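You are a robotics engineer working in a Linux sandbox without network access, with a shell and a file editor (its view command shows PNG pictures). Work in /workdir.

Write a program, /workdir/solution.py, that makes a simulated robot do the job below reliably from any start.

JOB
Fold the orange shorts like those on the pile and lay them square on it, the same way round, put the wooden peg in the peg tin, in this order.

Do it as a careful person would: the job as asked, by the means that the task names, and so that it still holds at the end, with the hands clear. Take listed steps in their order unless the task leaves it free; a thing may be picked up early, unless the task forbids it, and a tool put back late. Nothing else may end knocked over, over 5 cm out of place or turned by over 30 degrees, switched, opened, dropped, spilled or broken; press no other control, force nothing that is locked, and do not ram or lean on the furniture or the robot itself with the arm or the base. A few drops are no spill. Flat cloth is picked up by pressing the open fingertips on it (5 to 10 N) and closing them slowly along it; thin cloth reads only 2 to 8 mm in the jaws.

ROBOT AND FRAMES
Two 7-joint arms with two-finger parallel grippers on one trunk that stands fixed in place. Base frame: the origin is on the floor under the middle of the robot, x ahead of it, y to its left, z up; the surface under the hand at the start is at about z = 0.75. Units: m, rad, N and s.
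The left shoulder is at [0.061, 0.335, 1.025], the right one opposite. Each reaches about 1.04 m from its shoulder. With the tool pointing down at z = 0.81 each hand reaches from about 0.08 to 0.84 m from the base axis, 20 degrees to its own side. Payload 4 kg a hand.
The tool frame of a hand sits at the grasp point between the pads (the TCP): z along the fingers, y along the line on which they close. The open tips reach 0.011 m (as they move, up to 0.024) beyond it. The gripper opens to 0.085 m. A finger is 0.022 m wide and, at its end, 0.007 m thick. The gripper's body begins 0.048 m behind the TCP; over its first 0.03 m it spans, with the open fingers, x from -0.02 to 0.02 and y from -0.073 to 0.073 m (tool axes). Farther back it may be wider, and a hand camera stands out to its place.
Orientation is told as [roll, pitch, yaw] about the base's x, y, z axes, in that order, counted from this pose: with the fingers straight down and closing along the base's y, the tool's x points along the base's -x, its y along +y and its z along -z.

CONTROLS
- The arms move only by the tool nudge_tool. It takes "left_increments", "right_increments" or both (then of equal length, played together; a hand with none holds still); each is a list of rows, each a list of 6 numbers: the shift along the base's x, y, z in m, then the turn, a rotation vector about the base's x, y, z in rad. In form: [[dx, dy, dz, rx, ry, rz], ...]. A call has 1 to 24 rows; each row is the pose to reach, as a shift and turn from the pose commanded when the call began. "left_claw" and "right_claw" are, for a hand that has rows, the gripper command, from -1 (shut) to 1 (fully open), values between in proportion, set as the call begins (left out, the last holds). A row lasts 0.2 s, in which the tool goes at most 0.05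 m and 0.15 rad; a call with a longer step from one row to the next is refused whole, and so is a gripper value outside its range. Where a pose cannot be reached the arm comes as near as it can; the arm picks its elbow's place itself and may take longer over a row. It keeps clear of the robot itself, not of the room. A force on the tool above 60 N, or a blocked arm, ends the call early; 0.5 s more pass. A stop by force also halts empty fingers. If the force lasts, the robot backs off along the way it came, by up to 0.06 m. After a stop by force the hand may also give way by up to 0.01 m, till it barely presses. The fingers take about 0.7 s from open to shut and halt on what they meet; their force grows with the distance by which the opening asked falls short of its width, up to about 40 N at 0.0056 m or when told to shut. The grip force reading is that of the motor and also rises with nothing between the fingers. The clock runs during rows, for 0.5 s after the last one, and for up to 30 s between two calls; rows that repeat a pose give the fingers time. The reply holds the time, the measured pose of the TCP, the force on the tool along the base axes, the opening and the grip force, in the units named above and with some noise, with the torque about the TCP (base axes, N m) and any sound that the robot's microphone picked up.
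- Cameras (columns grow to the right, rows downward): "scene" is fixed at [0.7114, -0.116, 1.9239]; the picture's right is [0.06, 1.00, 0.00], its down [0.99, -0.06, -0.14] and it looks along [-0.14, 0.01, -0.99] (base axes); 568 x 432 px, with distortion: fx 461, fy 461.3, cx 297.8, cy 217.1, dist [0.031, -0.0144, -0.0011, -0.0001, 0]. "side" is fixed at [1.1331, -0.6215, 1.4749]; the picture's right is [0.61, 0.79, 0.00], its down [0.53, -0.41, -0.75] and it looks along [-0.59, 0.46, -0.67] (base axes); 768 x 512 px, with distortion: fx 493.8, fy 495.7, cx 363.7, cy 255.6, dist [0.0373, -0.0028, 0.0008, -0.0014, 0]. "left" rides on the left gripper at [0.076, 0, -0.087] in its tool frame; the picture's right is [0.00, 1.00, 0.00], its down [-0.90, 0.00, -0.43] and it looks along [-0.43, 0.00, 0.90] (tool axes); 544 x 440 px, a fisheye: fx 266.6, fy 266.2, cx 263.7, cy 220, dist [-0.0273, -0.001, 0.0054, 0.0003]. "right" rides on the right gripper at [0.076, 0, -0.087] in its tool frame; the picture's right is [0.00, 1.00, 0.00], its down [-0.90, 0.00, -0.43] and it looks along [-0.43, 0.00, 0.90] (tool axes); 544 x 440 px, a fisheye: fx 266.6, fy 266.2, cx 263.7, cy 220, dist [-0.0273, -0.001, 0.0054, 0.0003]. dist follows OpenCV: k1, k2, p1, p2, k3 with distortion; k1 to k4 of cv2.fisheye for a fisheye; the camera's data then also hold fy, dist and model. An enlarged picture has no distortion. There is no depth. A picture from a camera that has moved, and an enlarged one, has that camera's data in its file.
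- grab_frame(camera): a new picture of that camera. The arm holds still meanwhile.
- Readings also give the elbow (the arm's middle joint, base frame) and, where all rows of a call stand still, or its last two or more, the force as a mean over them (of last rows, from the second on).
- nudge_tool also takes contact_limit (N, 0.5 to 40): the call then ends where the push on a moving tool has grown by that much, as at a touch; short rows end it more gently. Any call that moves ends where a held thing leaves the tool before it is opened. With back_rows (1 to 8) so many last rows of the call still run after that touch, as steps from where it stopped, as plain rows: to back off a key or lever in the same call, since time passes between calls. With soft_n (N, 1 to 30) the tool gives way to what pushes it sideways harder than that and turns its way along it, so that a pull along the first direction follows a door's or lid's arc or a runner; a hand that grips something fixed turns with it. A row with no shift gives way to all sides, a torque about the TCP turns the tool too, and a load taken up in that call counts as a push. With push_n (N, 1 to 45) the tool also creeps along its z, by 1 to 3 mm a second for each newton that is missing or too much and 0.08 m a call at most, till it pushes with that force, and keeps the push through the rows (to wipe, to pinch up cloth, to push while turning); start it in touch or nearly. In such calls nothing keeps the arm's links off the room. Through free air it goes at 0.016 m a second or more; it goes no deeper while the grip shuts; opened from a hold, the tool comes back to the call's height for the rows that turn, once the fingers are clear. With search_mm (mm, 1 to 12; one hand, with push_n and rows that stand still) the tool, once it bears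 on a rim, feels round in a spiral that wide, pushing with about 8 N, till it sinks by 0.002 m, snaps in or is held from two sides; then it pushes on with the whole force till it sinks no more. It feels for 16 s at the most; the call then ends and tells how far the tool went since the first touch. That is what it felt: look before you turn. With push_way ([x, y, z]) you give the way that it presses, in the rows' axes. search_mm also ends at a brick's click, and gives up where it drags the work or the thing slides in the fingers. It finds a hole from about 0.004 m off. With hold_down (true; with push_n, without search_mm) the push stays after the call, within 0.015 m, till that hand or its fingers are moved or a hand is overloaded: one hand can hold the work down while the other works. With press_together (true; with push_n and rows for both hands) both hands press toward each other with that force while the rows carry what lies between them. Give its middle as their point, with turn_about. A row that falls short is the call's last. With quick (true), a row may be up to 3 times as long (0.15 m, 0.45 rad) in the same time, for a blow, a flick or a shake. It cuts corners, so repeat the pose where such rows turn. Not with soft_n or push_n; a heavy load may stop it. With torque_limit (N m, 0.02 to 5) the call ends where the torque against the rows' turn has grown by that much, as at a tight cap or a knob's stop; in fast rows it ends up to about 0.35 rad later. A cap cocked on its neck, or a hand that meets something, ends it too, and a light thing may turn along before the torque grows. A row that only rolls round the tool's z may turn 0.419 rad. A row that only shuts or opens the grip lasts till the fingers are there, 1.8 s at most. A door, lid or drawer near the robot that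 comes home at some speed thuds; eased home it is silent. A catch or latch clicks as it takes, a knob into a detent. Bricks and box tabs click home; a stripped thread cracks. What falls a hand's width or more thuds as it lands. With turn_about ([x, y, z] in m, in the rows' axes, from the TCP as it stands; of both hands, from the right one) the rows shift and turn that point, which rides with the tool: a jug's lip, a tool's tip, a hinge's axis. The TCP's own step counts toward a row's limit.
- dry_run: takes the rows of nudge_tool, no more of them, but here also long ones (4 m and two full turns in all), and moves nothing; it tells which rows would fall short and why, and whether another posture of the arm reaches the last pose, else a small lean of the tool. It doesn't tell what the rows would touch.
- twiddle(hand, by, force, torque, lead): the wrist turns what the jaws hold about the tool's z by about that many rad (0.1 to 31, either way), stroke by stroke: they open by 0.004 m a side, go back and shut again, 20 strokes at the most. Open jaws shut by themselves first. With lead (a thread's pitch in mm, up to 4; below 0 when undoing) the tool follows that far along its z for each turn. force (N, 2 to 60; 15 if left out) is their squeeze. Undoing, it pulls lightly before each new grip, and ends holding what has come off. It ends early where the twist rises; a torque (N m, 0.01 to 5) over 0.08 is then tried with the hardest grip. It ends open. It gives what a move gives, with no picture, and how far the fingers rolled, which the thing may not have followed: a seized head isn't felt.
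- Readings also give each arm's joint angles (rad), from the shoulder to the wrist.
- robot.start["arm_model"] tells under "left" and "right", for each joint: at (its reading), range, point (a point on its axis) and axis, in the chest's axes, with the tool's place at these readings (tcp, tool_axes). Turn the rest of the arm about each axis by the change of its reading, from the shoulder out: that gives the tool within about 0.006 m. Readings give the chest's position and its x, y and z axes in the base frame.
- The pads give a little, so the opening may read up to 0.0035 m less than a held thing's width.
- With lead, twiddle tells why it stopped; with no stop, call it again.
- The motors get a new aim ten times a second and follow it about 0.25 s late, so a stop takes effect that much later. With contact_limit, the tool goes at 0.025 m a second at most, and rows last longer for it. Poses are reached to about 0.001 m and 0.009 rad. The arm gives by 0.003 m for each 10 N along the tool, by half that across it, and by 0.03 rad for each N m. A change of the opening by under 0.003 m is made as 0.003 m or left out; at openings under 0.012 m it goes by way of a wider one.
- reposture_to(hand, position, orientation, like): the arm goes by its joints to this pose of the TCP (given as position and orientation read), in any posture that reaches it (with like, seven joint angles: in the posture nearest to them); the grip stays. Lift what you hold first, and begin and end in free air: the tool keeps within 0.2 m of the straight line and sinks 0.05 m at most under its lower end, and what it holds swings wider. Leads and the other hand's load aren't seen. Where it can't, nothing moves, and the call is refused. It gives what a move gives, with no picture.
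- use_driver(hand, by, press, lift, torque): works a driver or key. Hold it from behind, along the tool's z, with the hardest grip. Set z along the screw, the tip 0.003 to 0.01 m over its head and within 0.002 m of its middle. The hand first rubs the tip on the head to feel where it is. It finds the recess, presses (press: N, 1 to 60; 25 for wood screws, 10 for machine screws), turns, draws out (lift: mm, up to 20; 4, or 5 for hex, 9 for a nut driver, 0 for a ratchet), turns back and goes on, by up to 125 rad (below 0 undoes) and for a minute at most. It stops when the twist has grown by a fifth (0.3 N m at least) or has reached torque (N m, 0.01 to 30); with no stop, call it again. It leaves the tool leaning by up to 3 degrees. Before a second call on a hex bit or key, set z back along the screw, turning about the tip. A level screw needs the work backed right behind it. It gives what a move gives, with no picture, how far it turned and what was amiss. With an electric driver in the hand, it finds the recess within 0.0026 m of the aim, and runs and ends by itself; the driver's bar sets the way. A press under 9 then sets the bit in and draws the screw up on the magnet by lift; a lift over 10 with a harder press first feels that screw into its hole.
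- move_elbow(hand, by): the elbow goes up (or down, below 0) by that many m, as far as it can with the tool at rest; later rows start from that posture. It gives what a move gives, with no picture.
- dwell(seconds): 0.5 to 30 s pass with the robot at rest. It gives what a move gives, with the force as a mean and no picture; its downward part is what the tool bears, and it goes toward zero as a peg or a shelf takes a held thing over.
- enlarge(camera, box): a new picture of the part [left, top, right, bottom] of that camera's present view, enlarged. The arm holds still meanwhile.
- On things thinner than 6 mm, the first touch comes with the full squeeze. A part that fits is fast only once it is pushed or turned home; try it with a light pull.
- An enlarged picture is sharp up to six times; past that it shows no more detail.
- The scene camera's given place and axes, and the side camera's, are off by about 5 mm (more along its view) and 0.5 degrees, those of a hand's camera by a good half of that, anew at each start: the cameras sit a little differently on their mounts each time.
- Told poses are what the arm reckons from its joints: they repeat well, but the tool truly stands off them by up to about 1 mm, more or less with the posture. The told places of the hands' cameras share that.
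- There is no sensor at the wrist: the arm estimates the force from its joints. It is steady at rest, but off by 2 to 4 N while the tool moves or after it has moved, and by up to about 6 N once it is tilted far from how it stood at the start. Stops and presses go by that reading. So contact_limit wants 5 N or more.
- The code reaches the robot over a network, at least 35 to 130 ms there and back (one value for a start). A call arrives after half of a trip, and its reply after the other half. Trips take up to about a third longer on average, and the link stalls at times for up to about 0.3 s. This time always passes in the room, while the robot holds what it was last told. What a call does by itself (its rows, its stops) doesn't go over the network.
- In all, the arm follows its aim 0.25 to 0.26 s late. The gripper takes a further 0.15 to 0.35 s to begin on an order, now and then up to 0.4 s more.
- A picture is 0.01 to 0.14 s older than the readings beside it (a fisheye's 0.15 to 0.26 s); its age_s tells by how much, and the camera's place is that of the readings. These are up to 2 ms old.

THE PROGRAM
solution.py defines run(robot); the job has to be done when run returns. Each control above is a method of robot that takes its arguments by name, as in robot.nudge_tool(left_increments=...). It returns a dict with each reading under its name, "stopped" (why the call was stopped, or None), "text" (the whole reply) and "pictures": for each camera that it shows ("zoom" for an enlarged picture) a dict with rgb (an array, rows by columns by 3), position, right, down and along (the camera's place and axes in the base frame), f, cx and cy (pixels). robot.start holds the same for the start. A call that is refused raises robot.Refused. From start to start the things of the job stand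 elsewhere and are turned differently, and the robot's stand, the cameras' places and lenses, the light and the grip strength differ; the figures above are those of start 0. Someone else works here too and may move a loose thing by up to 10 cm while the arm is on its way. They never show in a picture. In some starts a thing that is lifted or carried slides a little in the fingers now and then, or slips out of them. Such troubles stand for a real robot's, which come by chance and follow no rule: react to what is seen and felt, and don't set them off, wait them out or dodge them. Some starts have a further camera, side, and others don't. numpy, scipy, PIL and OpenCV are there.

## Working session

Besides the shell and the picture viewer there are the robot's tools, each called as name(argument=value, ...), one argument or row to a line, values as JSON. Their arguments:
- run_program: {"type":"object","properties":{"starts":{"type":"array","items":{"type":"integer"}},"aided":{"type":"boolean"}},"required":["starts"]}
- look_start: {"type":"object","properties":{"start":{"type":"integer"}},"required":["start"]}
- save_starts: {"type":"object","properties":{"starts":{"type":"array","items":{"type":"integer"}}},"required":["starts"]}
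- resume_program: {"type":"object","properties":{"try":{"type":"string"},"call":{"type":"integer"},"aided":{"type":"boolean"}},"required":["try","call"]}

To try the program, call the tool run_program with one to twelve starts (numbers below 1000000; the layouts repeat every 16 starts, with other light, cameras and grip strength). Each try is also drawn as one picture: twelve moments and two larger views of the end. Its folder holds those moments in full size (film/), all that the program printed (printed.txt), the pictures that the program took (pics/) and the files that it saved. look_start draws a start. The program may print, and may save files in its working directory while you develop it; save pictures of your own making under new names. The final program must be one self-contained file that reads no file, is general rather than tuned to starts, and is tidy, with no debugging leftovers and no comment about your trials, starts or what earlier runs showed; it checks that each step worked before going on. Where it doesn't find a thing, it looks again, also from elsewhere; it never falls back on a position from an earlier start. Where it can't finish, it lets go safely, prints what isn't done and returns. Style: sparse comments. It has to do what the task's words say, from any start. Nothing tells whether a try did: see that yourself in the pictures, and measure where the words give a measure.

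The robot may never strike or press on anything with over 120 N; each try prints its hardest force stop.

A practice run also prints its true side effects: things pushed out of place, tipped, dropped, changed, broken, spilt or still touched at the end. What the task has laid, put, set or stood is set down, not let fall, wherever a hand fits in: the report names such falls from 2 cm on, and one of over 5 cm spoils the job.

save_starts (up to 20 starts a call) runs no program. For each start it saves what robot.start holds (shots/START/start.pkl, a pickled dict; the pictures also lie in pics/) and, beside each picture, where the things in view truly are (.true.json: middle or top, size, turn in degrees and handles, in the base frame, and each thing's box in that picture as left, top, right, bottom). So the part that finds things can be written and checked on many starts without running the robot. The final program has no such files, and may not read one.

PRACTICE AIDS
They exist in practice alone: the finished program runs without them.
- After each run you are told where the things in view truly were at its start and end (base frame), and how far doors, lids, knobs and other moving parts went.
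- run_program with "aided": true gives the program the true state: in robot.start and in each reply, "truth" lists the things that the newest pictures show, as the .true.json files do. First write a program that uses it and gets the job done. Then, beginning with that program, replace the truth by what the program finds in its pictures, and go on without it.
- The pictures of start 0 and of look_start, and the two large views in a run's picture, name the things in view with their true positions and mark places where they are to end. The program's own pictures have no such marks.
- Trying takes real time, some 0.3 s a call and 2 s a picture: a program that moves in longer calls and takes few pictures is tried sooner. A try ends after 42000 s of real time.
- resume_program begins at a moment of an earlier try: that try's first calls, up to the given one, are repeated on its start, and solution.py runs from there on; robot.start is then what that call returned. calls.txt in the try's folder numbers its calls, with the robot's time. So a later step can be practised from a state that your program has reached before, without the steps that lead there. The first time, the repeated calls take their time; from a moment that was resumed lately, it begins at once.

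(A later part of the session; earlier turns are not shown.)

```bash
cd /workdir; sed -n 330,600p dev/parts/d_job.py; cat dev/parts/x_dev.py; echo ------; cat dev/exp1.py
```

```text
        else:  #D
            self.lift_span(cloth, 1.33, span)
        taut = self.stretch(0.7)
        span = taut - np.interp(taut, (0.5, 0.62), (0.01, 0.075))
        drag = np.clip(0.48 - self.site[0], 0.02, 0.08)
        self.lay(np.array([0.9, self.site[1]]), PI / 2, span, (0.43, 0.41), drag, inward=False)
        self.release(HANDS)

    def lay_by_waist(self, cloth, lie):
        """Hangs the shorts from the ends of the waistband and lays them out, waistband near."""
        u, v = way(lie[2]), way(lie[2] + PI / 2)
        corners = [cloth.corner(place(lie, WAIST * [1, s]), unit(s * v - u)) for s in (1, -1)]
        grips = self.pair(*corners, cloth, u, 0.04)
        if not grips:
            return False
        self.begin("waist")
        self.pinch(grips, dict.fromkeys(HANDS, 0.04))
        span = min(self.bar()[4] + 0.02, 0.352)
        log("SPAN %.3f from %.3f" % (span, self.bar()[4]))  #D
        self.lift_span(cloth, 1.3, span)
        end = place(self.site, [0.025, 0])
        floor = max(self.floor(p) for p in place(self.site, [[0.03, 0.17], [0.03, -0.17]]))
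        self.lay(end, self.site[2] + PI / 2, span, (0.455, 0.43), np.clip(0.47 - end[0], 0.03, 0.1), lean=0.2,
                 height=floor - TABLE + 0.045)
        self.release(HANDS)
        return True

    def spread(self, cloth):
        """Takes the shorts by what hung lowest: with the corner opposite if that is far enough off, else alone."""
        opposite = {t: max(cloth.tips, key=lambda o: norm(o.p - t.p)) for t in cloth.tips}
        rank, lowest, enough = {t: t.cover for t in cloth.tips}, cloth.tips, 0.6
        if self.left_at and cloth.tips:
            line = along(self.left_at * 2, 0.03)
            depth = {t: np.linalg.norm(line - t.p, axis=1).min() for t in cloth.tips}
            rank = {t: -2 * d for t, d in depth.items()}
            lowest = [t for t in sorted(cloth.tips, key=rank.get) if depth[t] > max(0.2, max(depth.values()) - 0.08)]
            enough = 0.42 if len(self.left_at) == 2 else 0.51 if self.repeated("strip", 3) else 0.57
        if not self.repeated("ends", 3):
            for t in lowest[:3]:
                if norm(opposite[t].p - t.p) > enough and self.take_ends(cloth, t, opposite[t]):
                    return
        options = []
        for t in sorted(cloth.tips, key=rank.get)[:4]:
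            for h in HANDS:
                grip = self.grip_on(h, t, cloth)
                if grip:
                    options.append((rank[t] + 0.1 * grip[0], h, grip[1]))
        if not options:
            options = self.inner_grips(cloth)
        _, h, q = min(options, key=lambda o: o[0])
        self.begin("strip")
        log("  at", h, q.round(2))  #D
        self.pinch({h: q}, {h: 0.045}, clear=0.05)
        self.lay_strip(h)

    def inner_grips(self, cloth):
        spots = GRID[cloth.dist < -0.03][::150]
        grips = [(h, self.grip_on(h, Tip(p, way(0), 1), cloth)) for h in HANDS
                 for p in sorted(spots, key=lambda p: norm(p - SHOULDER[h][:2]))[:4]]
        options = [(grip[0], h, grip[1]) for h, grip in grips if grip]
        if not options:
            raise Trouble("the shorts are out of reach")
        return options

    def take_ends(self, cloth, *ends):
        grips = self.pair(*sorted(ends, key=lambda t: -t.p[1]), cloth)
        if grips:
            self.begin("ends")
            self.lay_by_ends(grips, cloth)
        return bool(grips)

    # Folding

    def close_legs(self, lie, row):
        """Wipes one leg toward the other, so that the open fingers can span both inseams."""
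        u, middle, width = row
        s = 1 if middle > 0 else -1
        start = place(lie, [u, middle + s * (width / 2 + 0.03)])
        shift = -s * (width - 0.022) * way(lie[2] + PI / 2)
        q = least_lean("right", start, TABLE, lie[2] + PI, 0.02)
        if q is None:
            return False
        self.begin("wipe")
        self.press({"right": q}, {"right": 0.02}, 0.015)
        self.rig.go({"right": shifted(self.rig.pose("right"), shift)}, speed=0.015, push_n=6)
        self.rig.go({"right": raised(self.rig.pose("right"), 0.08)})
        return True

    def halve(self, cloth, lie, rows):
        """Lifts the open shorts along their middle, so that the halves hang together, and lays them down so."""
        rows = rows[(rows[:, 0] > 0.315) & (rows[:, 0] < min(rows[-1, 0] - 0.025, self.variant["u"]))]
        if not len(rows) or rows[-1, 2] > 0.135:
            return False
        narrow = rows[rows[:, 2] < 0.048]
        if not len(narrow) or narrow[-1, 0] < rows[-1, 0] - 0.03:
            if not self.repeated("wipe", 2) and self.close_legs(lie, rows[-1]):
                return True
        if not len(narrow):
            return False
        u, middle, width = narrow[-1]
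        gaps = {"left": 0.04, "right": min(width + 0.04, 0.085)}
        spots = {"left": place(lie, [0.015, 0.008]), "right": place(lie, [u, middle])}
        while sample(cloth.dist, spots["left"] + np.outer([0.023, -0.023], way(lie[2] + PI / 2))).max() > -0.012:
            spots["left"] = spots["left"] + 0.003 * way(lie[2])
        grips = roomiest(spots, dict.fromkeys(HANDS, lie[2] + PI), TABLE, gaps)
        self.begin("halve")
        log("  at u %.3f v %.3f width %.3f" % (u, middle, width), "gap %.3f" % arm_gap(grips), *[g.round(2) for g in grips.values()])  #D
        self.pinch(grips, gaps, clear=0.02)
        self.lay_half(local(lie, spots["left"])[0], u)
        return True

    def lay_half(self, waist, legs):
        """Lays down the halved shorts, which the hands hold at these distances from the waistband's edge."""
        now, site = self.bar(), self.half_site
        ends = place(site, [[waist, 0.008], [legs, 0.008 + 0.29 * max(legs - 0.275, 0)]])
        span = norm(ends[0] - ends[1])
        self.carry([np.r_[now[:2], 0.95, now[3], span], np.r_[now[:2], 1.1, now[3], span], np.r_[0.66, now[1], 1.12, 2.2, span]])
        self.snap()  #D
        self.lay(ends.mean(0), heading(ends[0] - ends[1]), span, (0.26, 0.18), 0.07, lean=0.5)
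        self.release(HANDS, -0.04 * way(site[2] + PI / 2))

    def ridge_grips(self, lie, gap):
        """Poses to pinch the halved shorts at both ends of the cross fold, as far apart as the arms allow."""
        turn = wrap(self.pile[2] + PI - lie[2])
        spots, yaws = {}, {}
        for h, v in RIDGE.items():
            spots[h], end = place(lie, [CROSS_FOLD, v]), place(self.pile, [0, -v])
            yaws[h] = min((lie[2] + PI / 2 + k * PI for k in range(-2, 4)),
                          key=lambda a: max(abs(a - natural_yaw(h, spots[h])), abs(a + turn - natural_yaw(h, end))))
        return roomiest(spots, yaws, TABLE + 0.004, dict.fromkeys(HANDS, gap))

    def lay_on_pile(self, lie):
        """Lifts the halved shorts by the line of the cross fold and lays them on the pile, waistband on top."""
        self.find_pile()
        self.unwind()
        grips = self.ridge_grips(lie, 0.05)
        self.begin("pile")
        log("  at", "gap %.3f" % arm_gap(grips), *[g.round(2) for g in grips.values()])  #D
        self.pinch(grips, dict.fromkeys(HANDS, 0.05), clear=0.02)
        now = self.bar()
        span = RIDGE["right"] - RIDGE["left"] + 0.003
        angle = self.pile[2] + PI / 2
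        self.carry([np.r_[now[:2], 0.92, now[3], span], np.r_[now[:2], 1.1, (now[3] + angle) / 2, span]], 0.2, speed=0.035)
        self.snap()  #D
        end = place(self.pile, [0.008, -(RIDGE["left"] + RIDGE["right"]) / 2])
        self.lay(end, angle, span, (0.26, 0.18), 0.06, floor=PILE_TOP, lean=0.5, height=0.048, splay=0.2)
        self.snap()  #D
        self.release(HANDS, -0.04 * way(self.pile[2]))
        self.left_at = []

    def square_on_pile(self):
        middle = place(self.pile, FOLDED).mean(0)
        self.rig.go({"right": over(middle, 0.5), "left": parked("left")}, gaps=dict.fromkeys(HANDS, 0.085))
        picture = self.rig.zoom("right", middle, 0.26, PILE_TOP)
        mask = solid(agreed([picture.flat(z=PILE_TOP + 0.01)], is_orange))
        if not mask.any():
            return False
        found, misfit = fit_shape(mask, FOLDED, self.pile[2] + np.array([-0.2, 0, 0.2]))
        short, out = strays(mask, place(self.pile, FOLDED))
        self.shots += 1  #D
        log("LOOK %d pile" % self.shots, np.r_[local(self.pile, found[:2]), found[2] - self.pile[2]].round(3), "misfit %.2f short %.3f out %.3f" % (misfit, short, out), self.rig.truth)  #D
        pickle.dump(dict(mask=np.packbits(mask), truth=self.rig.truth, pics=[vars(picture)], pile=self.pile), open("look%02d.pkl" % self.shots, "wb"))  #D
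        self.snap()  #D
        return misfit < 0.3 and short < 0.025 and out < 0.02

    def snap(self):  #D
        self.rig.robot.grab_frame(camera="side" if "side" in self.rig.robot.start["pictures"] else "scene")  #D

    def begin(self, move):
        log("ACT", move)  #D
        self.moves.append(move)

    def repeated(self, move, times):
        return self.moves[-times:] == [move] * times

    def advance(self, cloth):
        """Makes the next move toward the folded shorts, by how they lie."""
        if cloth.area < 0.135:
            lie, misfit = fit_shape(cloth.mask, HALF)
            log("HALF", lie.round(3), "misfit %.2f short %.3f out %.3f" % (misfit, *strays(cloth.mask, place(lie, HALF))), "off", local(self.half_site, lie[:2]).round(3))  #D
            if misfit < 0.33 and abs(wrap(lie[2] - self.half_site[2])) < 0.5:
                return self.lay_on_pile(lie)
        else:
            lie, misfit = min((cloth.waist(near) for near in (self.site, np.array([0.47, self.site[1], 0]))), key=lambda f: f[1])
            rows = cloth.between_legs(lie)
            crotch = len(rows) > 0 and 0.25 <= rows[0, 0] <= 0.34
            log("WAIST", lie.round(3), "misfit %.2f" % misfit, len(rows) and (rows[0].round(3), rows[-1].round(3)))  #D
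            laid = self.moves[-1] in ("waist", "wipe")
            legs = len(rows) > 0 and rows[-1, 0] > 0.42 and (crotch or self.moves[-1] == "wipe")
            if laid and legs and misfit < 0.3 and cloth.area > 0.19 and self.halve(cloth, lie, rows):
                return
            if (crotch and misfit < 0.2 or laid and misfit < 0.35) and not self.repeated("waist", 3):
                if self.lay_by_waist(cloth, lie):
                    return
            if misfit < 0.3 and self.moves[-1] == "ends" and not self.repeated("ends", 3):
                ends = [cloth.corner(p, unit(p - cloth.middle)) for p in self.left_at]
                if len(ends) == 2 and self.take_ends(cloth, *ends):
                    return
        self.spread(cloth)

    def fold_shorts(self):
        for _ in range(self.variant["looks"]):
            try:
                if self.site is None:
                    self.survey()
                self.advance(self.look_at_cloth())
                self.missed = []
                if self.moves[-1] == "pile" and self.square_on_pile():
                    return
            except Trouble as trouble:
                log("TROUBLE", trouble)  #D
                self.let_go()
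        raise Trouble("they would not lie flat")

    # The peg

    def take_peg(self, peg, floor):
        rig = self.rig
        middle = natural_yaw("left", peg)
        grip = touching(peg[:2], TABLE, middle + wrap(2 * (peg[2] - middle)) / 2, 0, 0.036)
        rig.go({"left": [raised(grip, 0.1), raised(grip, floor - TABLE + 0.015)]}, gaps={"left": 0.036})
        if rig.go({"left": raised(grip, 0.003)}, contact_limit=6):
            rig.go({"left": raised(rig.pose("left"), 0.003)})
        rig.stay({"left": 0.0})
        log("PEG HELD", rig.width("left"))  #D
        if not 0.007 < rig.width("left") < 0.026:
            raise Trouble("the peg is not in the fingers")
        return grip[2]

    def set_peg(self, z):
        rig = self.rig
        middle = natural_yaw("left", self.tin)
        drop = pose(self.tin, z + 0.004, middle + wrap(2 * (self.tin[2] - middle)) / 2)
        q = rig.pose("left")
        rig.go({"left": [raised(q, z + 0.048 - q[2]), raised(drop, 0.044)]}, speed=0.03)
        if rig.width("left") < 0.007:
            raise Trouble("the peg slipped out")
        rig.go({"left": drop}, contact_limit=5)
        rig.stay({"left": 0.028})
        rig.go({"left": raised(drop, 0.08)})

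    def put_peg(self):
        rig = self.rig
        for _ in range(8):
            try:
                peg, inside = peg_in(self.find_tin(), self.tin)
                log("IN TIN", peg, inside)  #D
                if inside:
                    return
                if peg is None:
                    self.find_peg()
                self.set_peg(self.take_peg(self.peg, TABLE) if peg is None else self.take_peg(peg, PILE_TOP))
            except Trouble as trouble:
                log("TROUBLE", trouble)  #D
                if 0.007 < rig.width("left") < 0.026:
                    rig.go({"left": raised(rig.pose("left"), TABLE + 0.02 - rig.place("left")[2])}, contact_limit=5)
                rig.stay({"left": 0.03})
                rig.go({"left": raised(rig.pose("left"), max(0.95 - rig.place("left")[2], 0))})
        raise Trouble("it would not go in")


def run(robot):
    job = Job(robot)
    steps = ((job.fold_shorts, "the shorts are not folded on the pile"), (job.put_peg, "the peg is not in the tin"))
    for step, lack in steps:
        try:
            step()
        except Trouble as trouble:
            print(f"Not done: {lack}: {trouble}.")
            job.let_go()
def VARIANT(robot):  #D
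    import os, re  #D
    m = re.search(r"start(\d+)", os.getcwd())  #D
    k = int(m.group(1)) if m else 0  #D
    v = dict(slack=k % 2, u=(0.44, 0.385, 0.34)[k // 2 % 3], looks=13)  #D
    log("VARIANT", k, v)  #D
    return v  #D
------
import sys,os,re,pickle; sys.path.insert(0,'/workdir/dev')
from sol import *
import sol
KINDS=[(0.04,6),(0.08,6),(0.04,11),(0.08,11)]
class Done(Exception): pass
class Exp(Job):
    def __init__(s,robot):
        super().__init__(robot); m=re.search(r"start(\d+)",os.getcwd()); s.k=int(m.group(1)) if m else 0
        if s.k>23: s.variant['slack']=0
        s.variant['u']=(0.41,0.38)[s.k%2]; s.variant['looks']=26; s.n=0; s.stage=0; s.lie=None; s.halves=0
    def peek(s,hands,tag):
        for h in hands:
            r=s.rig.call("enlarge",camera=h,box=[174,150,354,330]); cv2.imwrite("t_%s_%s.png"%(tag,h[0]),np.asarray(r["pictures"]["zoom"]["rgb"])[...,::-1])
    def probe(s,grips,gap,force,what):
        s.n+=1; rig=s.rig; tag="%02d_%s_%d_%d"%(s.n,what,gap*1000,force); s.begin("test")
        s.press(grips,dict.fromkeys(grips,gap),0.025,force)
        rig.stay(dict.fromkeys(grips,0.0),rows=2,push_n=force); w=[rig.width(h) for h in grips]
        s.peek(grips,tag+"_a"); low={h:rig.pose(h) for h in grips}
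        rig.go({h:raised(q,0.07) for h,q in low.items()},speed=0.035,rest=1); s.peek(grips,tag+"_b")
        log("TEST",tag,*["%.1f>%.1f"%(1000*a,1000*rig.width(h)) for a,h in zip(w,grips)])
        rig.go({h:raised(q,0.012) for h,q in low.items()}); rig.stay(dict.fromkeys(grips,0.05)); rig.go({h:raised(q,0.12) for h,q in low.items()})
    def edge(s,cloth,lie,p,d):
        p=place(lie,p); d=way(lie[2]+d)
        for t in np.arange(0,0.3,0.002):
            if sample(cloth.dist,(p+t*d)[None])[0]>0: break
        return p+t*d,d
    def edge_grip(s,h,cloth,lie,p,d,gap,depth=0.018):
        e,dv=s.edge(cloth,lie,p,d); c=e-depth*dv; side=way(lie[2]+d+PI/2)
        for _ in range(12):
            if sample(cloth.dist,c+np.outer([1,-1],side)*(gap/2+0.003)).max()<-0.011: break
            c=c-0.003*dv
        m=natural_yaw(h,c); return least_lean(h,c,TABLE,m+wrap(lie[2]+d+PI-m),gap)
    def hem_round(s,cloth,lie,v):
        gap,force=KINDS[(s.k+s.n+(s.n>2))%4]
        g={h:s.edge_grip(h,cloth,lie,[0.36,SIDE[h]*v],0,gap) for h in HANDS}; g={h:q for h,q in g.items() if q is not None}
        if g: s.probe(g,gap,force,"hem")
    def straddle(s,cloth,lie):
        g={}; gap=0.07; tilt=(0.0,0.06)[s.k%2]
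        for h in HANDS:
            e,dv=s.edge(cloth,lie,[0.1,0.11*SIDE[h]],PI); c=e-0.02*dv
            g[h]=pose(c,TABLE+tip_length(gap)+0.003,lie[2]+PI+SIDE[h]*PI/2,-tilt*dv)
        s.probe(g,gap,9,"str%d"%(s.k%2))
    def halve(s,cloth,lie,rows):
        if s.stage<2:
            s.stage+=1
            for v in (0.215,0.135):
                s.hem_round(cloth,lie,v); cloth=s.look_at_cloth()
            if s.stage==2:
                s.straddle(cloth,lie); cloth=s.look_at_cloth()
            s.missed=[]
            s.lay_by_waist(cloth,cloth.waist(lie)[0]); return True
        rows=rows[(rows[:,0]>0.315)&(rows[:,0]<min(rows[-1,0]-0.025,s.variant["u"]))]
        if not len(rows) or rows[-1,2]>0.135: return False
        narrow=rows[rows[:,2]<0.03]
        if not len(narrow) or narrow[-1,0]<rows[-1,0]-0.02:
            if not s.repeated("wipe",2) and s.close_legs(lie,rows[-1]+[0,0,0]): return True
        if not len(narrow): narrow=rows[rows[:,2]<0.045]
        if not len(narrow): return False
        u,middle,width=narrow[-1]; gl=0.075
        gaps={"left":gl,"right":0.085}
        spots={"left":place(lie,[0.015,0.004]),"right":place(lie,[u,middle])}
        while sample(cloth.dist,spots["left"]+np.outer([1,-1],way(lie[2]+PI/2))*(gl/2+0.003)).max()>-0.016: spots["left"]=spots["left"]+0.003*way(lie[2])
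        grips=roomiest(spots,dict.fromkeys(HANDS,lie[2]+PI),TABLE,gaps); s.begin("halve"); s.halves+=1
        log("  at u %.3f v %.3f width %.3f"%(u,middle,width),"gap %.3f"%arm_gap(grips),*[g.round(2) for g in grips.values()])
        s.pinch(grips,gaps,clear=0.02,force=10); s.n+=1
        s.peek(HANDS,"%02d_halve_a"%s.n); s.rig.go({h:raised(s.rig.pose(h),0.07) for h in HANDS},speed=0.035); s.peek(HANDS,"%02d_halve_b"%s.n)
        s.lay_half(local(lie,spots["left"])[0],u); return True
    def close_legs(s,lie,row):
        u,middle,width=row; sg=1 if middle>0 else -1
        start=place(lie,[u,middle+sg*(width/2+0.03)]); shift=-sg*(width-0.006)*way(lie[2]+PI/2)
        q=least_lean("right",start,TABLE,lie[2]+PI,0.02)
        if q is None: return False
        s.begin("wipe"); s.press({"right":q},{"right":0.02},0.015)
        s.rig.go({"right":shifted(s.rig.pose("right"),shift)},speed=0.015,push_n=6); s.rig.go({"right":raised(s.rig.pose("right"),0.08)}); return True
    def lay_half(s,waist,legs):
        now,site=s.bar(),s.half_site
        ends=place(site,[[waist,0.025],[legs,0.02+0.29*max(legs-0.275,0)]]); span=norm(ends[0]-ends[1])
        s.carry([np.r_[now[:2],0.95,now[3],span],np.r_[now[:2],1.1,now[3],span],np.r_[0.66,now[1],1.12,2.2,span]]); s.snap()
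        s.lay(ends.mean(0),heading(ends[0]-ends[1]),span,(0.25,0.168),0.07,lean=0.6)
        s.release(HANDS,-0.055*way(site[2]+PI/2))
    def lay_on_pile(s,lie):
        s.find_pile(); s.unwind(); gap=(0.08,0.065)[s.k//2%2]
        RIDGE.update(left=0.03,right=0.238)
        grips=s.ridge_grips(lie,gap); s.begin("pile")
        log("  at","gap %.3f"%arm_gap(grips),*[g.round(2) for g in grips.values()])
        s.pinch(grips,dict.fromkeys(HANDS,gap),clear=0.02,force=11); s.n+=1
        s.peek(HANDS,"%02d_pile%d_a"%(s.n,gap*1000)); s.rig.go({h:raised(s.rig.pose(h),0.07) for h in HANDS},speed=0.035); s.peek(HANDS,"%02d_pile%d_b"%(s.n,gap*1000))
        now=s.bar(); span=RIDGE["right"]-RIDGE["left"]+0.003; angle=s.pile[2]+PI/2; deep=(gap-0.05)/2
        s.carry([np.r_[now[:2],0.92,now[3],span],np.r_[now[:2],1.1,(now[3]+angle)/2,span]],0.2,speed=0.035); s.snap()
        end=place(s.pile,[0.011+deep,-(RIDGE["left"]+RIDGE["right"])/2])
        s.lay(end,angle,span,(0.26-deep,0.18-deep),0.06,floor=PILE_TOP,lean=0.55,height=0.048,splay=0.2); s.snap()
        s.release(HANDS,-(0.04+deep)*way(s.pile[2])); s.square_on_pile(); raise Done
    def advance(s,cloth):
        if s.moves[-1]=="halve":
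            lie,misfit=fit_shape(cloth.mask,HALF,s.half_site[2]+np.array([-0.2,0,0.2]))
            short,out=strays(cloth.mask,place(lie,HALF))
            log("HALF",lie.round(3),"misfit %.2f short %.3f out %.3f"%(misfit,short,out),"off",local(s.half_site,lie[:2]).round(3))
            if misfit<0.3 and out<0.04: return s.lay_on_pile(lie)
            for u in (0.272,0.38):
                gap,force=KINDS[(s.k+s.n)%4]
                q=s.edge_grip("right",cloth,lie,[u,0.15],PI/2,gap,0.035)
                if q is not None: s.probe({"right":q},gap,force,"four")
                cloth=s.look_at_cloth()
            raise Done
        if s.stage==0 and s.shots>11: raise Done
        super().advance(cloth)
def run(robot):
    job=Exp(robot)
    try: job.fold_shorts()
    except (Done,Trouble): pass
```

```bash
cd /workdir; ls runs | tail -30 | tr '\n' ' '; for s in 12 14 15 16 17 18 20 21 22 24 25 26; do echo "== $s"; grep -E "^(ACT|TROUBLE|HALF|PILE|SITE|LOOK [0-9]+ pile)" runs/016_start$s/log.txt | cut -c1-150 | tr '\n' ';' | sed 's/ACT //g' | cut -c1-1100; echo; done
```

```text
014_start1 014_start11 014_start12 014_start2 014_start6 014_start7 015_start12 015_start13 015_start14 015_start15 015_start16 015_start17 015_start18 015_start19 015_start20 015_start21 015_start22 015_start23 016_start12 016_start14 016_start15 016_start16 016_start17 016_start18 016_start20 016_start21 016_start22 016_start24 016_start25 016_start26 == 12
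PILE [ 0.349 -0.311  0.01 ] 0.12;SITE [ 0.37  -0.06   0.087] cost 0.00082;SITE2 [ 0.6    0.275 -2.094] cost 0.00000;HALF [ 0.745 -0.826  0.884] misfit 0.69 short 0.189 out 0.020 off [0.881 0.676];strip;HALF [ 0.731 -0.055 -1.553] misfit 0.62 short 0.123 out 0.024 off [0.22  0.279];strip;HALF [ 0.802 -0.479  1.245] misfit 0.49 short 0.095 out 0.064 off [0.552 0.551];ends;waist;test;test;waist;test;test;test;waist;wipe;halve;TROUBLE a hand fell short;HALF [ 0.624  0.283 -2.106] misfit 0.13 short 0.010 out 0.020 off [-0.019  0.017];PILE [ 0.352 -0.317  0.007] 0.04;pile;LOOK 15 pile [0.006 0.004 0.016] misfit 0.21 short 0.014 out 0.024 {'name': 'orange walking shorts', 'centre': [0.482, -0.443, 0.794], 'corners': [[0.;

== 14
PILE [ 0.3   -0.293  0.027] 0.03;SITE [0.31  0.015 0.   ] cost 0.00007;SITE2 [ 0.6    0.275 -2.094] cost 0.00000;HALF [ 0.723 -0.728  0.938] misfit 0.69 short 0.192 out 0.016 off [0.807 0.608];strip;HALF [ 0.889 -0.025 -2.29 ] misfit 0.64 short 0.113 out 0.023 off [0.116 0.4  ];strip;HALF [ 0.79  -0.47   1.242] misfit 0.42 short 0.113 out 0.082 off [0.551 0.537];ends;waist;test;test;waist;test;test;test;waist;wipe;halve;TROUBLE a hand fell short;HALF [ 0.621  0.278 -2.107] misfit 0.11 short 0.010 out 0.020 off [-0.013  0.016];PILE [ 0.295 -0.3    0.033] 0.02;pile;LOOK 15 pile [-0.003 -0.004  0.044] misfit 0.20 short 0.012 out 0.016 {'name': 'orange walking shorts', 'centre': [0.426, -0.426, 0.792], 'corners': [;

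== 15
PILE [ 0.297 -0.321  0.031] 0.1;SITE [ 0.31  -0.015  0.   ] cost 0.00008;SITE2 [ 0.6    0.245 -2.094] cost 0.00000;HALF [ 0.723 -0.299 -2.103] misfit 0.70 short 0.200 out 0.021 off [0.409 0.378];strip;HALF [ 0.755 -0.006 -1.703] misfit 0.63 short 0.099 out 0.032 off [0.14 0.26];strip;HALF [ 0.825 -0.436  1.369] misfit 0.50 short 0.097 out 0.093 off [0.477 0.535];ends;waist;test;test;waist;test;test;test;waist;wipe;halve;TROUBLE a hand fell short;HALF [ 0.621  0.253 -2.122] misfit 0.10 short 0.008 out 0.018 off [-0.018  0.014];PILE [ 0.302 -0.328  0.028] 0.08;pile;LOOK 15 pile [ 0.    -0.001  0.023] misfit 0.12 short 0.015 out 0.009 {'name': 'orange walking shorts', 'centre': [0.429, -0.454, 0.793], 'corners': [;

== 16
PILE [ 0.36  -0.314 -0.05 ] 0.03;SITE [ 0.325 -0.015  0.   ] cost 0.00013;SITE2 [ 0.615  0.26  -2.094] cost 0.00000;HALF [ 0.848 -0.839  1.095] misfit 0.69 short 0.182 out 0.021 off [0.835 0.751];strip;HALF [ 0.765 -0.042 -1.637] misfit 0.65 short 0.113 out 0.019 off [0.187 0.281];strip;HALF [ 0.818 -0.476  1.252] misfit 0.53 short 0.087 out 0.131 off [0.536 0.544];ends;waist;test;test;waist;test;test;test;waist;wipe;halve;HALF [ 0.644  0.259 -2.113] misfit 0.20 short 0.010 out 0.028 off [-0.014  0.026];PILE [ 0.361 -0.317 -0.048] 0.04;pile;LOOK 15 pile [-0.004  0.002  0.054] misfit 0.22 short 0.013 out 0.024 {'name': 'orange walking shorts', 'centre': [0.481, -0.445, 0.792], 'corners': [;

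== 17
PILE [ 0.317 -0.244  0.335] 0.02;SITE [0.31  0.135 0.   ] cost 0.00095;SITE2 [ 0.585  0.41  -2.094] cost 0.00007;HALF [ 0.375  0.173 -1.717] misfit 0.75 short 0.257 out 0.014 off [ 0.31  -0.063];strip;HALF [ 0.975 -0.554  1.709] misfit 0.70 short 0.170 out 0.021 off [0.64 0.82];strip;HALF [ 0.753  0.093 -2.022] misfit 0.61 short 0.132 out 0.074 off [0.19  0.304];ends;ends;waist;test;test;waist;test;test;test;waist;wipe;halve;HALF [ 0.609  0.419 -2.149] misfit 0.18 short 0.017 out 0.014 off [-0.02   0.016];PILE [ 0.316 -0.247  0.334] 0.03;pile;LOOK 16 pile [-0.013 -0.004  0.088] misfit 0.13 short 0.024 out 0.019 {'name': 'orange walking shorts', 'centre': [0.473, -0.324, 0.794], 'corners': [;

== 18
PILE [ 0.288 -0.298  0.025] 0.09;SITE [ 0.31 -0.    0.  ] cost 0.00007;SITE2 [ 0.6    0.26  -2.094] cost 0.00000;HALF [ 0.705 -0.783  0.914] misfit 0.69 short 0.193 out 0.016 off [0.851 0.612];strip;HALF [ 0.705 -0.055 -1.504] misfit 0.62 short 0.118 out 0.024 off [0.22  0.249];strip;HALF [ 0.831 -0.431  1.369] misfit 0.57 short 0.113 out 0.064 off [0.483 0.546];ends;waist;test;test;waist;test;test;test;waist;wipe;halve;TROUBLE a hand fell short;HALF [ 0.624  0.271 -2.105] misfit 0.16 short 0.017 out 0.017 off [-0.021  0.015];PILE [ 0.287 -0.304  0.025] 0.04;pile;LOOK 15 pile [-0.003 -0.011  0.056] misfit 0.13 short 0.013 out 0.011 {'name': 'orange walking shorts', 'centre': [0.416, -0.436, 0.792], 'corners': [;

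== 20
PILE [ 0.397 -0.144 -0.013] 0.05;SITE [0.325 0.105 0.087] cost 0.00180;SITE2 [ 0.645  0.425 -2.269] cost 0.00016;HALF [ 0.644 -0.077  1.587] misfit 0.75 short 0.251 out 0.009 off [0.385 0.322];strip;HALF [ 0.811 -0.511  1.013] misfit 0.57 short 0.090 out 0.007 off [0.611 0.729];strip;HALF [ 0.748 -0.128  0.847] misfit 0.62 short 0.114 out 0.097 off [0.357 0.434];ends;ends;waist;test;test;waist;test;test;test;waist;wipe;waist;wipe;halve;HALF [ 0.665  0.429 -2.321] misfit 0.15 short 0.008 out 0.015 off [-0.016  0.013];PILE [ 0.402 -0.145 -0.006] 0.04;pile;LOOK 18 pile [ 0.001 -0.005  0.024] misfit 0.25 short 0.016 out 0.019 {'name': 'orange walking shorts', 'centre': [0.527, -0.276, 0.792], 'corners': [;

== 21
PILE [ 0.304 -0.181 -0.016] 0.09;SITE [0.31 0.12 0.  ] cost 0.00057;SITE2 [ 0.585  0.38  -2.094] cost 0.00001;HALF [ 0.684 -0.674  0.822] misfit 0.69 short 0.191 out 0.021 off [0.863 0.613];strip;HALF [ 0.725 -0.006 -1.598] misfit 0.65 short 0.109 out 0.034 off [0.264 0.315];strip;HALF [ 0.8   -0.449  1.179] misfit 0.52 short 0.089 out 0.087 off [0.611 0.601];ends;waist;test;test;waist;test;test;test;waist;wipe;waist;wipe;halve;HALF [ 0.614  0.392 -2.134] misfit 0.17 short 0.010 out 0.013 off [-0.025  0.02 ];PILE [ 0.297 -0.18  -0.016] 0.03;pile;LOOK 17 pile [-0.004 -0.002  0.012] misfit 0.17 short 0.005 out 0.014 {'name': 'orange walking shorts', 'centre': [0.416, -0.313, 0.793], 'corners': [;

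== 22
PILE [ 0.357 -0.392  0.334] 0.13;SITE [ 0.43  -0.06  -0.087] cost 0.00191;SITE2 [ 0.645  0.245 -2.094] cost 0.00000;HALF [ 0.617 -0.249  1.343] misfit 0.75 short 0.267 out 0.016 off [0.442 0.223];strip;HALF [ 0.866 -0.484  1.215] misfit 0.56 short 0.100 out 0.055 off [0.521 0.556];strip;HALF [ 0.892 -0.089  1.578] misfit 0.62 short 0.142 out 0.124 off [0.166 0.381];ends;ends;waist;test;test;waist;test;test;test;waist;wipe;halve;HALF [ 0.669  0.254 -2.103] misfit 0.27 short 0.031 out 0.014 off [-0.02   0.016];PILE [ 0.362 -0.4    0.333] 0.09;pile;LOOK 16 pile [ 0.006 -0.002 -0.006] misfit 0.34 short 0.032 out 0.020 {'name': 'orange walking shorts', 'centre': [0.524, -0.488, 0.796], 'corners': [;

== 24
PILE [ 0.389 -0.247  0.054] 0.03;SITE [ 0.4    0.075 -0.087] cost 0.00179;SITE2 [ 0.6    0.35  -2.094] cost 0.00000;HALF [ 0.359  0.051 -1.569] misfit 0.74 short 0.254 out 0.014 off [ 0.379 -0.059];strip;HALF [ 0.774 -0.069 -2.182] misfit 0.64 short 0.116 out 0.011 off [0.276 0.36 ];strip;HALF [ 0.755  0.138 -2.032] misfit 0.57 short 0.135 out 0.110 off [0.106 0.24 ];ends;ends;waist;test;test;waist;test;test;test;waist;wipe;halve;TROUBLE a hand fell short;HALF [ 0.628  0.351 -2.142] misfit 0.21 short 0.017 out 0.017 off [-0.015  0.024];PILE [ 0.386 -0.248  0.057] 0.03;pile;LOOK 16 pile [-0.012 -0.014  0.09 ] misfit 0.30 short 0.021 out 0.027 {'name': 'orange walking shorts', 'centre': [0.523, -0.369, 0.793], 'corners': [;

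== 25
PILE [ 0.344 -0.294  0.231] 0.03;SITE [0.31 0.06 0.  ] cost 0.00050;SITE2 [ 0.6    0.35  -2.094] cost 0.00000;HALF [ 0.372  0.111 -1.66 ] misfit 0.74 short 0.259 out 0.016 off [ 0.321 -0.078];strip;HALF [ 0.711 -0.625  0.938] misfit 0.66 short 0.131 out 0.019 off [0.789 0.584];strip;HALF [ 0.737  0.099 -1.963] misfit 0.56 short 0.133 out 0.087 off [0.148 0.244];ends;ends;waist;test;test;waist;test;test;test;waist;wipe;halve;HALF [ 0.622  0.354 -2.147] misfit 0.10 short 0.009 out 0.017 off [-0.014  0.017];PILE [ 0.345 -0.296  0.229] 0.03;pile;LOOK 16 pile [ 0.001 -0.003  0.021] misfit 0.20 short 0.008 out 0.016 {'name': 'orange walking shorts', 'centre': [0.497, -0.395, 0.792], 'corners': [;

== 26
PILE [ 0.384 -0.303 -0.286] 0.03;SITE [ 0.355 -0.09   0.087] cost 0.00038;SITE2 [ 0.6    0.215 -2.094] cost 0.00000;HALF [ 0.598 -0.229  1.624] misfit 0.75 short 0.246 out 0.004 off [0.386 0.221];strip;HALF [ 0.806 -0.586  1.007] misfit 0.51 short 0.070 out 0.006 off [0.59  0.579];strip;HALF [ 0.911 -0.427  1.441] misfit 0.49 short 0.069 out 0.101 off [0.401 0.59 ];ends;ends;ends;HALF [ 0.987 -0.219  2.089] misfit 0.51 short 0.098 out 0.170 off [0.182 0.552];strip;HALF [ 0.905 -0.098  1.329] misfit 0.51 short 0.102 out 0.103 off [0.119 0.421];ends;HALF [ 0.703  0.063 -1.933] misfit 0.48 short 0.060 out 0.203 off [0.08  0.166];ends;waist;test;test;waist;test;test;test;waist;wipe;halve;HALF [ 0.627  0.213 -2.128] misfit 0.11 short 0.007 out 0.011 off [-0.011  0.024];PILE [ 0.358 -0.338 -0.184] 0.05;pile;LOOK 20 pile [-0.004 -0.007  0.033] misfit 0.20 short 0.007 out 0.027 {'name': 'orange walking shorts', 'centre': [0.459, -0.493, 0.794], 'corners': [;
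```

```bash
cd /workdir; cat dev/meas.py; cat dev/piles.py; cat dev/fake2.py
```

```text
import sys,glob,re; sys.path.insert(0,'/workdir/dev')
import numpy as np,cv2,looks,sol as S
np.set_printoptions(linewidth=200,suppress=True,precision=3)
rows=[]
print('          fold_c fold_o waist_c waist_o umax | crease_f crease_n  hem_v  hem_u | W     L    | neck u v | outer corner v')
for a in sys.argv[1:]:
    w=a.split('.')
    for f in sorted(glob.glob(f'/workdir/runs/{w[0]}_start{w[1]}/look*.pkl')):
        d=looks.load(f)
        if 'site' in d: continue
        uv=S.patch(np.array([0.135,-0.15]),0.22,0.001); xy=S.place(d['pile'],uv)
        z=0.797 if len(d['pics'])==1 else 0.787
        m=np.all([S.is_orange(r)|~v for r,v in (p.flat(xy,z) for p in d['pics'])],0); m=S.blobs(S.grow(S.shrink(m,2),2))[0]; P=uv[m]; u,v=P.T
        def ex(c,sel,f): return f(c[sel]) if sel.any() else np.nan
        r=[ex(u,(v<-0.02)&(v>-0.06),np.min),ex(u,(v<-0.21)&(v>-0.25),np.min),ex(u,(v<-0.01)&(v>-0.04),np.max),ex(u,(v<-0.13)&(v>-0.16),np.max),u.max(),
           ex(v,(u>0.01)&(u<0.05),np.max),ex(v,u>0.21,np.max),v.min(),ex(u,(v<-0.23)&(v>-0.26),np.max),v.max()-v.min(),u.max()-u.min()]
        t=d['truth']
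        if t:
            c=S.local(d['pile'],np.array(t['own_corners']+[t['neck']])[:,:2]); r+=[*c[4],c[:2,1].min(),t['top_z']]
        else: r+=[np.nan]*4
        rows.append(r); print('%s.%s'%(w[1],f[-6:-4]),(1000*np.array(r)).round(0))
rows=np.array(rows); print('mean ',(1000*np.nanmean(rows,0)).round(0)); print('sd   ',(1000*np.nanstd(rows,0)).round(0))
import sys,glob; sys.path.insert(0,'/workdir/dev')
import numpy as np,cv2,looks,sol as S
# piles.py size cols run.start[.look] ...   packet in the pile's frame
size,cols=int(sys.argv[1]),int(sys.argv[2]); ims=[]; half=0.2
for a in sys.argv[3:]:
    w=a.split('.'); fs=sorted(glob.glob(f'/workdir/runs/{w[0]}_start{w[1]}/look*.pkl'))
    fs=[fs[int(w[2])-1]] if len(w)>2 else fs
    for f in fs:
        d=looks.load(f)
        if 'site' in d: continue
        c=np.array([0.135,-0.15]); res=2*half/size
        uv=c+np.stack(np.meshgrid((np.arange(size)-size/2)*res,(np.arange(size)-size/2)*res,indexing='ij'),-1)
        im=np.ascontiguousarray(d['pics'][0].flat(S.place(d['pile'],uv),S.PILE_TOP+0.012)[0][...,::-1])
        px=lambda q:(int((q[1]-c[1])/res+size/2),int((q[0]-c[0])/res+size/2))
        cv2.polylines(im,[np.array([px(q) for q in S.FOLDED])],True,(255,255,255),1)
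        t=d['truth']; txt=f"{w[1]}.{f[-6:-4]}"
        if t:
            for n,q in zip('HhwWn',t['own_corners']+[t['neck']]): q=px(S.local(d['pile'],q[:2])); cv2.circle(im,q,2,(255,255,255),-1); cv2.putText(im,n,q,0,0.4,(0,0,0),1)
            txt+=' top %.3f open %.2f'%(t['top_z'],t['lies_open'])
        cv2.putText(im,txt,(2,12),0,0.45,(0,0,0),3); cv2.putText(im,txt,(2,12),0,0.45,(255,255,0),1); ims.append(im)
ims+=[ims[0]*0]*(-len(ims)%cols); cv2.imwrite('/tmp/p.png',np.vstack([np.hstack(ims[i:i+cols]) for i in range(0,len(ims),cols)]))
import sys,os,pickle,json,glob,time,numpy as np,cv2
from scipy.spatial.transform import Rotation as Rot
sys.path.insert(0,'/workdir/dev')
import sol as S
PILES={1:(0.312,-0.248,0.341),4:(0.40,-0.15,0.0),6:(0.36,-0.399,0.333),7:(0.496,-0.131,-0.158),8:(0.387,-0.239,0.051),9:(0.346,-0.292,0.228)}
def layout(s):
    th={}
    for f in glob.glob(f'/workdir/shots/{s}/pics/*.true.json'):
        for t in json.load(open(f))['things']:
            if t['name']!='folded shorts' or t['centre'][2]>0.77: th[t['name']]=t
    if s in PILES: pile=np.array(PILES[s])
    else:
        t=th['folded shorts']; a=np.radians(t['yaw']+90); pile=np.r_[np.array(t['centre'][:2])-S.place(np.array([0,0,a]),[0.139,-0.1585]),a]
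    return pile,np.r_[(th['peg tin'].get('top') or th['peg tin']['centre'])[:2],np.radians(th['peg tin']['yaw'])],np.r_[th['wooden peg']['centre'][:2],np.radians(th['wooden peg']['yaw'])],th['orange walking shorts']
BOX=np.array([[1,1],[1,-1],[-1,-1],[-1,1]])
class Fake:
    class Refused(Exception): pass
    def __init__(s,i):
        s.start=pickle.load(open(f'/workdir/shots/{i}/start.pkl','rb')); s.st=dict(s.start); s.st['text']=''
        s.pile,s.tin,s.peg,t=layout(i); s.set(np.array(t['centre'][:2])+0.12*np.array([S.way(a)*(1+0.25*(k%2)) for k,a in enumerate(np.arange(8)*np.pi/4)]),[[0,0]]*4); s.tight=[]; s.span=0.6; s.what=''
    def set(s,poly,corners,z=0.752): s.cloth=poly; s.z=z; s.truth=dict(own_corners=[list(c)+[0.75] for c in corners],neck=0,lies_open=0,top_z=0)
    def nudge_tool(s,**k):
        s.st=dict(s.st); s.st['stopped']=None; P={}
        for h in S.HANDS:
            p0=np.array(s.st[h+'_position']); r0=Rot.from_euler('xyz',s.st[h+'_orientation'])
            rows=np.array(k.get(h+'_increments',[[0]*6]),float); assert len(rows)<=24
            if h+'_increments' in k:
                n=len(rows); assert np.linalg.norm(np.diff(np.r_[[np.zeros(3)],rows[:,:3]],axis=0),axis=1).max()<=0.05
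                if 'contact_limit' in k and len(k)==3 and abs(rows[-1,2])<1e-3:
                    d=np.linalg.norm(np.array(s.st0['left'])-s.st0['right']); rows=rows*np.clip((s.span-d)/2/np.linalg.norm(rows[-1,:3]),0,1); s.st['stopped']='force'
            P[h]=[]
            for r in rows:
                s.st[h+'_position']=list(p0+r[:3]); s.st[h+'_orientation']=list((Rot.from_rotvec(r[3:])*r0).as_euler('xyz'))
                g=S.Rig(s); g.last=s.st; P[h].append(g.pose(h))
            rooms=[S.posture(h,q)[0] for q in P[h]]
            if min(rooms)<0.02: s.tight.append((s.what,h,round(min(rooms),2),P[h][np.argmin(rooms)].round(2).tolist()))
            if h+'_claw' in k: s.st[h+'_gripper_width']=max(0.015 if s.what=='take_peg' else 0.004,(k[h+'_claw']+1)*0.0425)
        s.forward({h:P[h] for h in S.HANDS if h+'_increments' in k},k)
        gaps=[S.arm_gap({h:P[h][min(i,len(P[h])-1)] for h in S.HANDS}) for i in range(0,n,2)]
        if min(gaps)<0.15: s.tight.append((s.what,'gap',round(min(gaps),3)))
        s.st0={h:s.st[h+'_position'] for h in S.HANDS}
        s.st['clock']+=0.5+0.2*n
        return s.st
    def reposture_to(s,hand,position,orientation,like):
        s.st=dict(s.st); s.st[hand+'_position']=position; s.st[hand+'_orientation']=orientation; return s.st
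    def forward(s,P,k): pass
    def grab_frame(s,camera): return {}
    def dwell(s,seconds): return s.st
    def enlarge(s,camera,box):
        R=Rot.from_euler('xyz',s.st[camera+'_orientation']).as_matrix()@S.DOWN
        p=np.array(s.st[camera+'_position'])+R@[0.076,0,-0.087]; ax=np.array([[0,1,0],[-0.9028,0,-0.43],[-0.43,0,0.9028]])@R.T
        c=(np.array([[box[i],box[j]] for i in (0,2) for j in (1,3)])-[263.7,220])/266.5; t=np.linalg.norm(c,axis=1,keepdims=True); c=np.clip(c/t*np.tan(np.minimum(t*(1+.027*t*t),1.4)),-2.14,2.14)
        lo,hi=c.min(0),c.max(0); f=544/(hi-lo).max(); cc=272-f*(lo+hi)/2
        im=np.full((544,544,3),(215,175,120),np.uint8)
        for poly,z,col in [(S.place(s.pile,S.FOLDED),0.782,(110,125,80)),(S.place(s.tin,BOX*(0.05,0.038)),0.778,(60,95,150)),(S.place(s.peg,BOX*(0.036,0.008)),0.757,(250,225,160)),(s.cloth,s.z,(205,120,75))]:
            v=(np.c_[poly,np.full(len(poly),z)]-p)@ax.T; cv2.fillPoly(im,[np.round((v[:,:2]/np.maximum(v[:,2:],0.02)*f+cc)*16).astype(np.int32)],col,cv2.LINE_AA,4)
        im=np.clip(im+np.random.normal(0,1.5,im.shape),0,255).astype(np.uint8)
        return {'pictures':{'zoom':dict(rgb=im,position=p+R@[0.005,-0.003,0],right=ax[0],down=ax[1],along=ax[2],f=f,cx=cc[0],cy=cc[1])},'truth':[s.truth]}
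def hook(name,after=None):
    f=getattr(S.Job,name)
    if hasattr(f,'orig'): f=f.orig
    def g(self,*a,**k):
        self.rig.robot.what=name; out=f(self,*a,**k)
        if after: after(self,self.rig.robot,*a)
        return out
    g.orig=f; setattr(S.Job,name,g)
def a_strip(j,r,h):
    e=j.rig.place(h)[:2]; r.n=getattr(r,'n',0)+1; o=e-[0,(0.64 if r.n>1 else 0.45)*S.SIDE[h]]; m=(e+o)/2
    r.set(np.array([e,m+[0.12,0],o,m-[0.12,0]]),[o,m,e,m]); r.span=0.62
def a_out(j,r,g,c):
    L,R=j.rig.place('left')[:2]+[0.04,0],j.rig.place('right')[:2]+[0.04,0]; r.m=getattr(r,'m',0)+1
    if r.m==1:
        T=R+[-0.43,0.14]; P=np.array([L,R,R+[-0.25,0],T,T+[0.08,0.25],T+[0.26,0.2],L+[-0.2,-0.15]])
        if r.mirror: P[:,1]=L[1]+R[1]-P[:,1]
        r.set(P,[L,T,R,(L+R)/2]); r.span=0.66
    else:
        M=(L+R)/2; r.set(np.array([L,M+[-0.185,0],R,M+[-0.3,-0.245],M+[-0.46,-0.187],M+[-0.46,0.187],M+[-0.3,0.245]]),[L,R,M+[-0.46,-0.187],M+[-0.46,0.187]]); r.span=0.33
def flat(r,lie,v=0.055):
    P=S.WHOLE.copy(); P[7,1]=v; P[9,1]=-v
    c=S.place(lie,P); r.set(c,[c[4],c[8],c[-1],c[0]])
def hooks():
    hook('lay_strip',a_strip); hook('lay_by_ends',a_out); hook('lay_by_waist',lambda j,r,g,c:flat(r,j.site)); hook('close_legs',lambda j,r,*a:flat(r,j.site,0.012)); hook('halve')
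    hook('lay_half',lambda j,r,*a:r.set(S.place(j.half_site,S.HALF),[[0,0]]*4)); hook('lay_on_pile',lambda j,r,lie:r.set(S.place(j.pile,S.FOLDED),[[0,0]]*4,0.792)); hook('take_peg'); hook('survey'); hook('look_at_cloth'); hook('spread'); hook('put_peg')
    hook('set_peg',lambda j,r,z:setattr(r,'peg',r.tin))
if __name__=='__main__':
    hooks(); ims=[]
    for i in map(int,sys.argv[1:]):
        d=f'/tmp/fk/start{i}'; os.makedirs(d,exist_ok=True); os.chdir(d); open('log.txt','w')
        r=Fake(i); r.mirror=i%2; pg=r.peg; t=time.time(); keep=[]; J=S.Job; S.Job=lambda robot:keep.append(J(robot)) or keep[0]; S.run(r); S.Job=J; j=keep[0]
        L=open('log.txt').read().split('\n')
        print(i,'clock %.0f cpu %.0f'%(r.st['clock'],time.time()-t),' | '.join(l[:44] if l.startswith(('SITE','TROUBLE')) else l.split()[1] for l in L if l.startswith(('SITE','TROUBLE','ACT'))))
        for x in r.tight: print('    ',x)
        im=np.full((240,320,3),235,np.uint8); px=lambda P:np.int32((np.array(P)[:,::-1]-[-0.7,0.1])*240)
        for P,c in ((S.place(r.pile,S.FOLDED),(60,140,60)),(S.place(j.site,S.WHOLE),(70,130,230)),(S.place(r.tin,BOX*(0.05,0.038)),(200,80,30)),(S.place(pg,BOX*(0.036,0.009)),(0,0,0))): cv2.fillPoly(im,[px(P)],c)
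        cv2.polylines(im,[px(S.place(j.half_site,S.HALF))],True,(0,0,160),2); cv2.putText(im,str(i),(3,14),0,0.5,(0,0,0)); ims.append(im)
    ims+=[ims[0]*0]*(-len(ims)%4); cv2.imwrite('/tmp/sites%s.png'%sys.argv[1],np.vstack([np.hstack(ims[i:i+4]) for i in range(0,len(ims),4)]))
```

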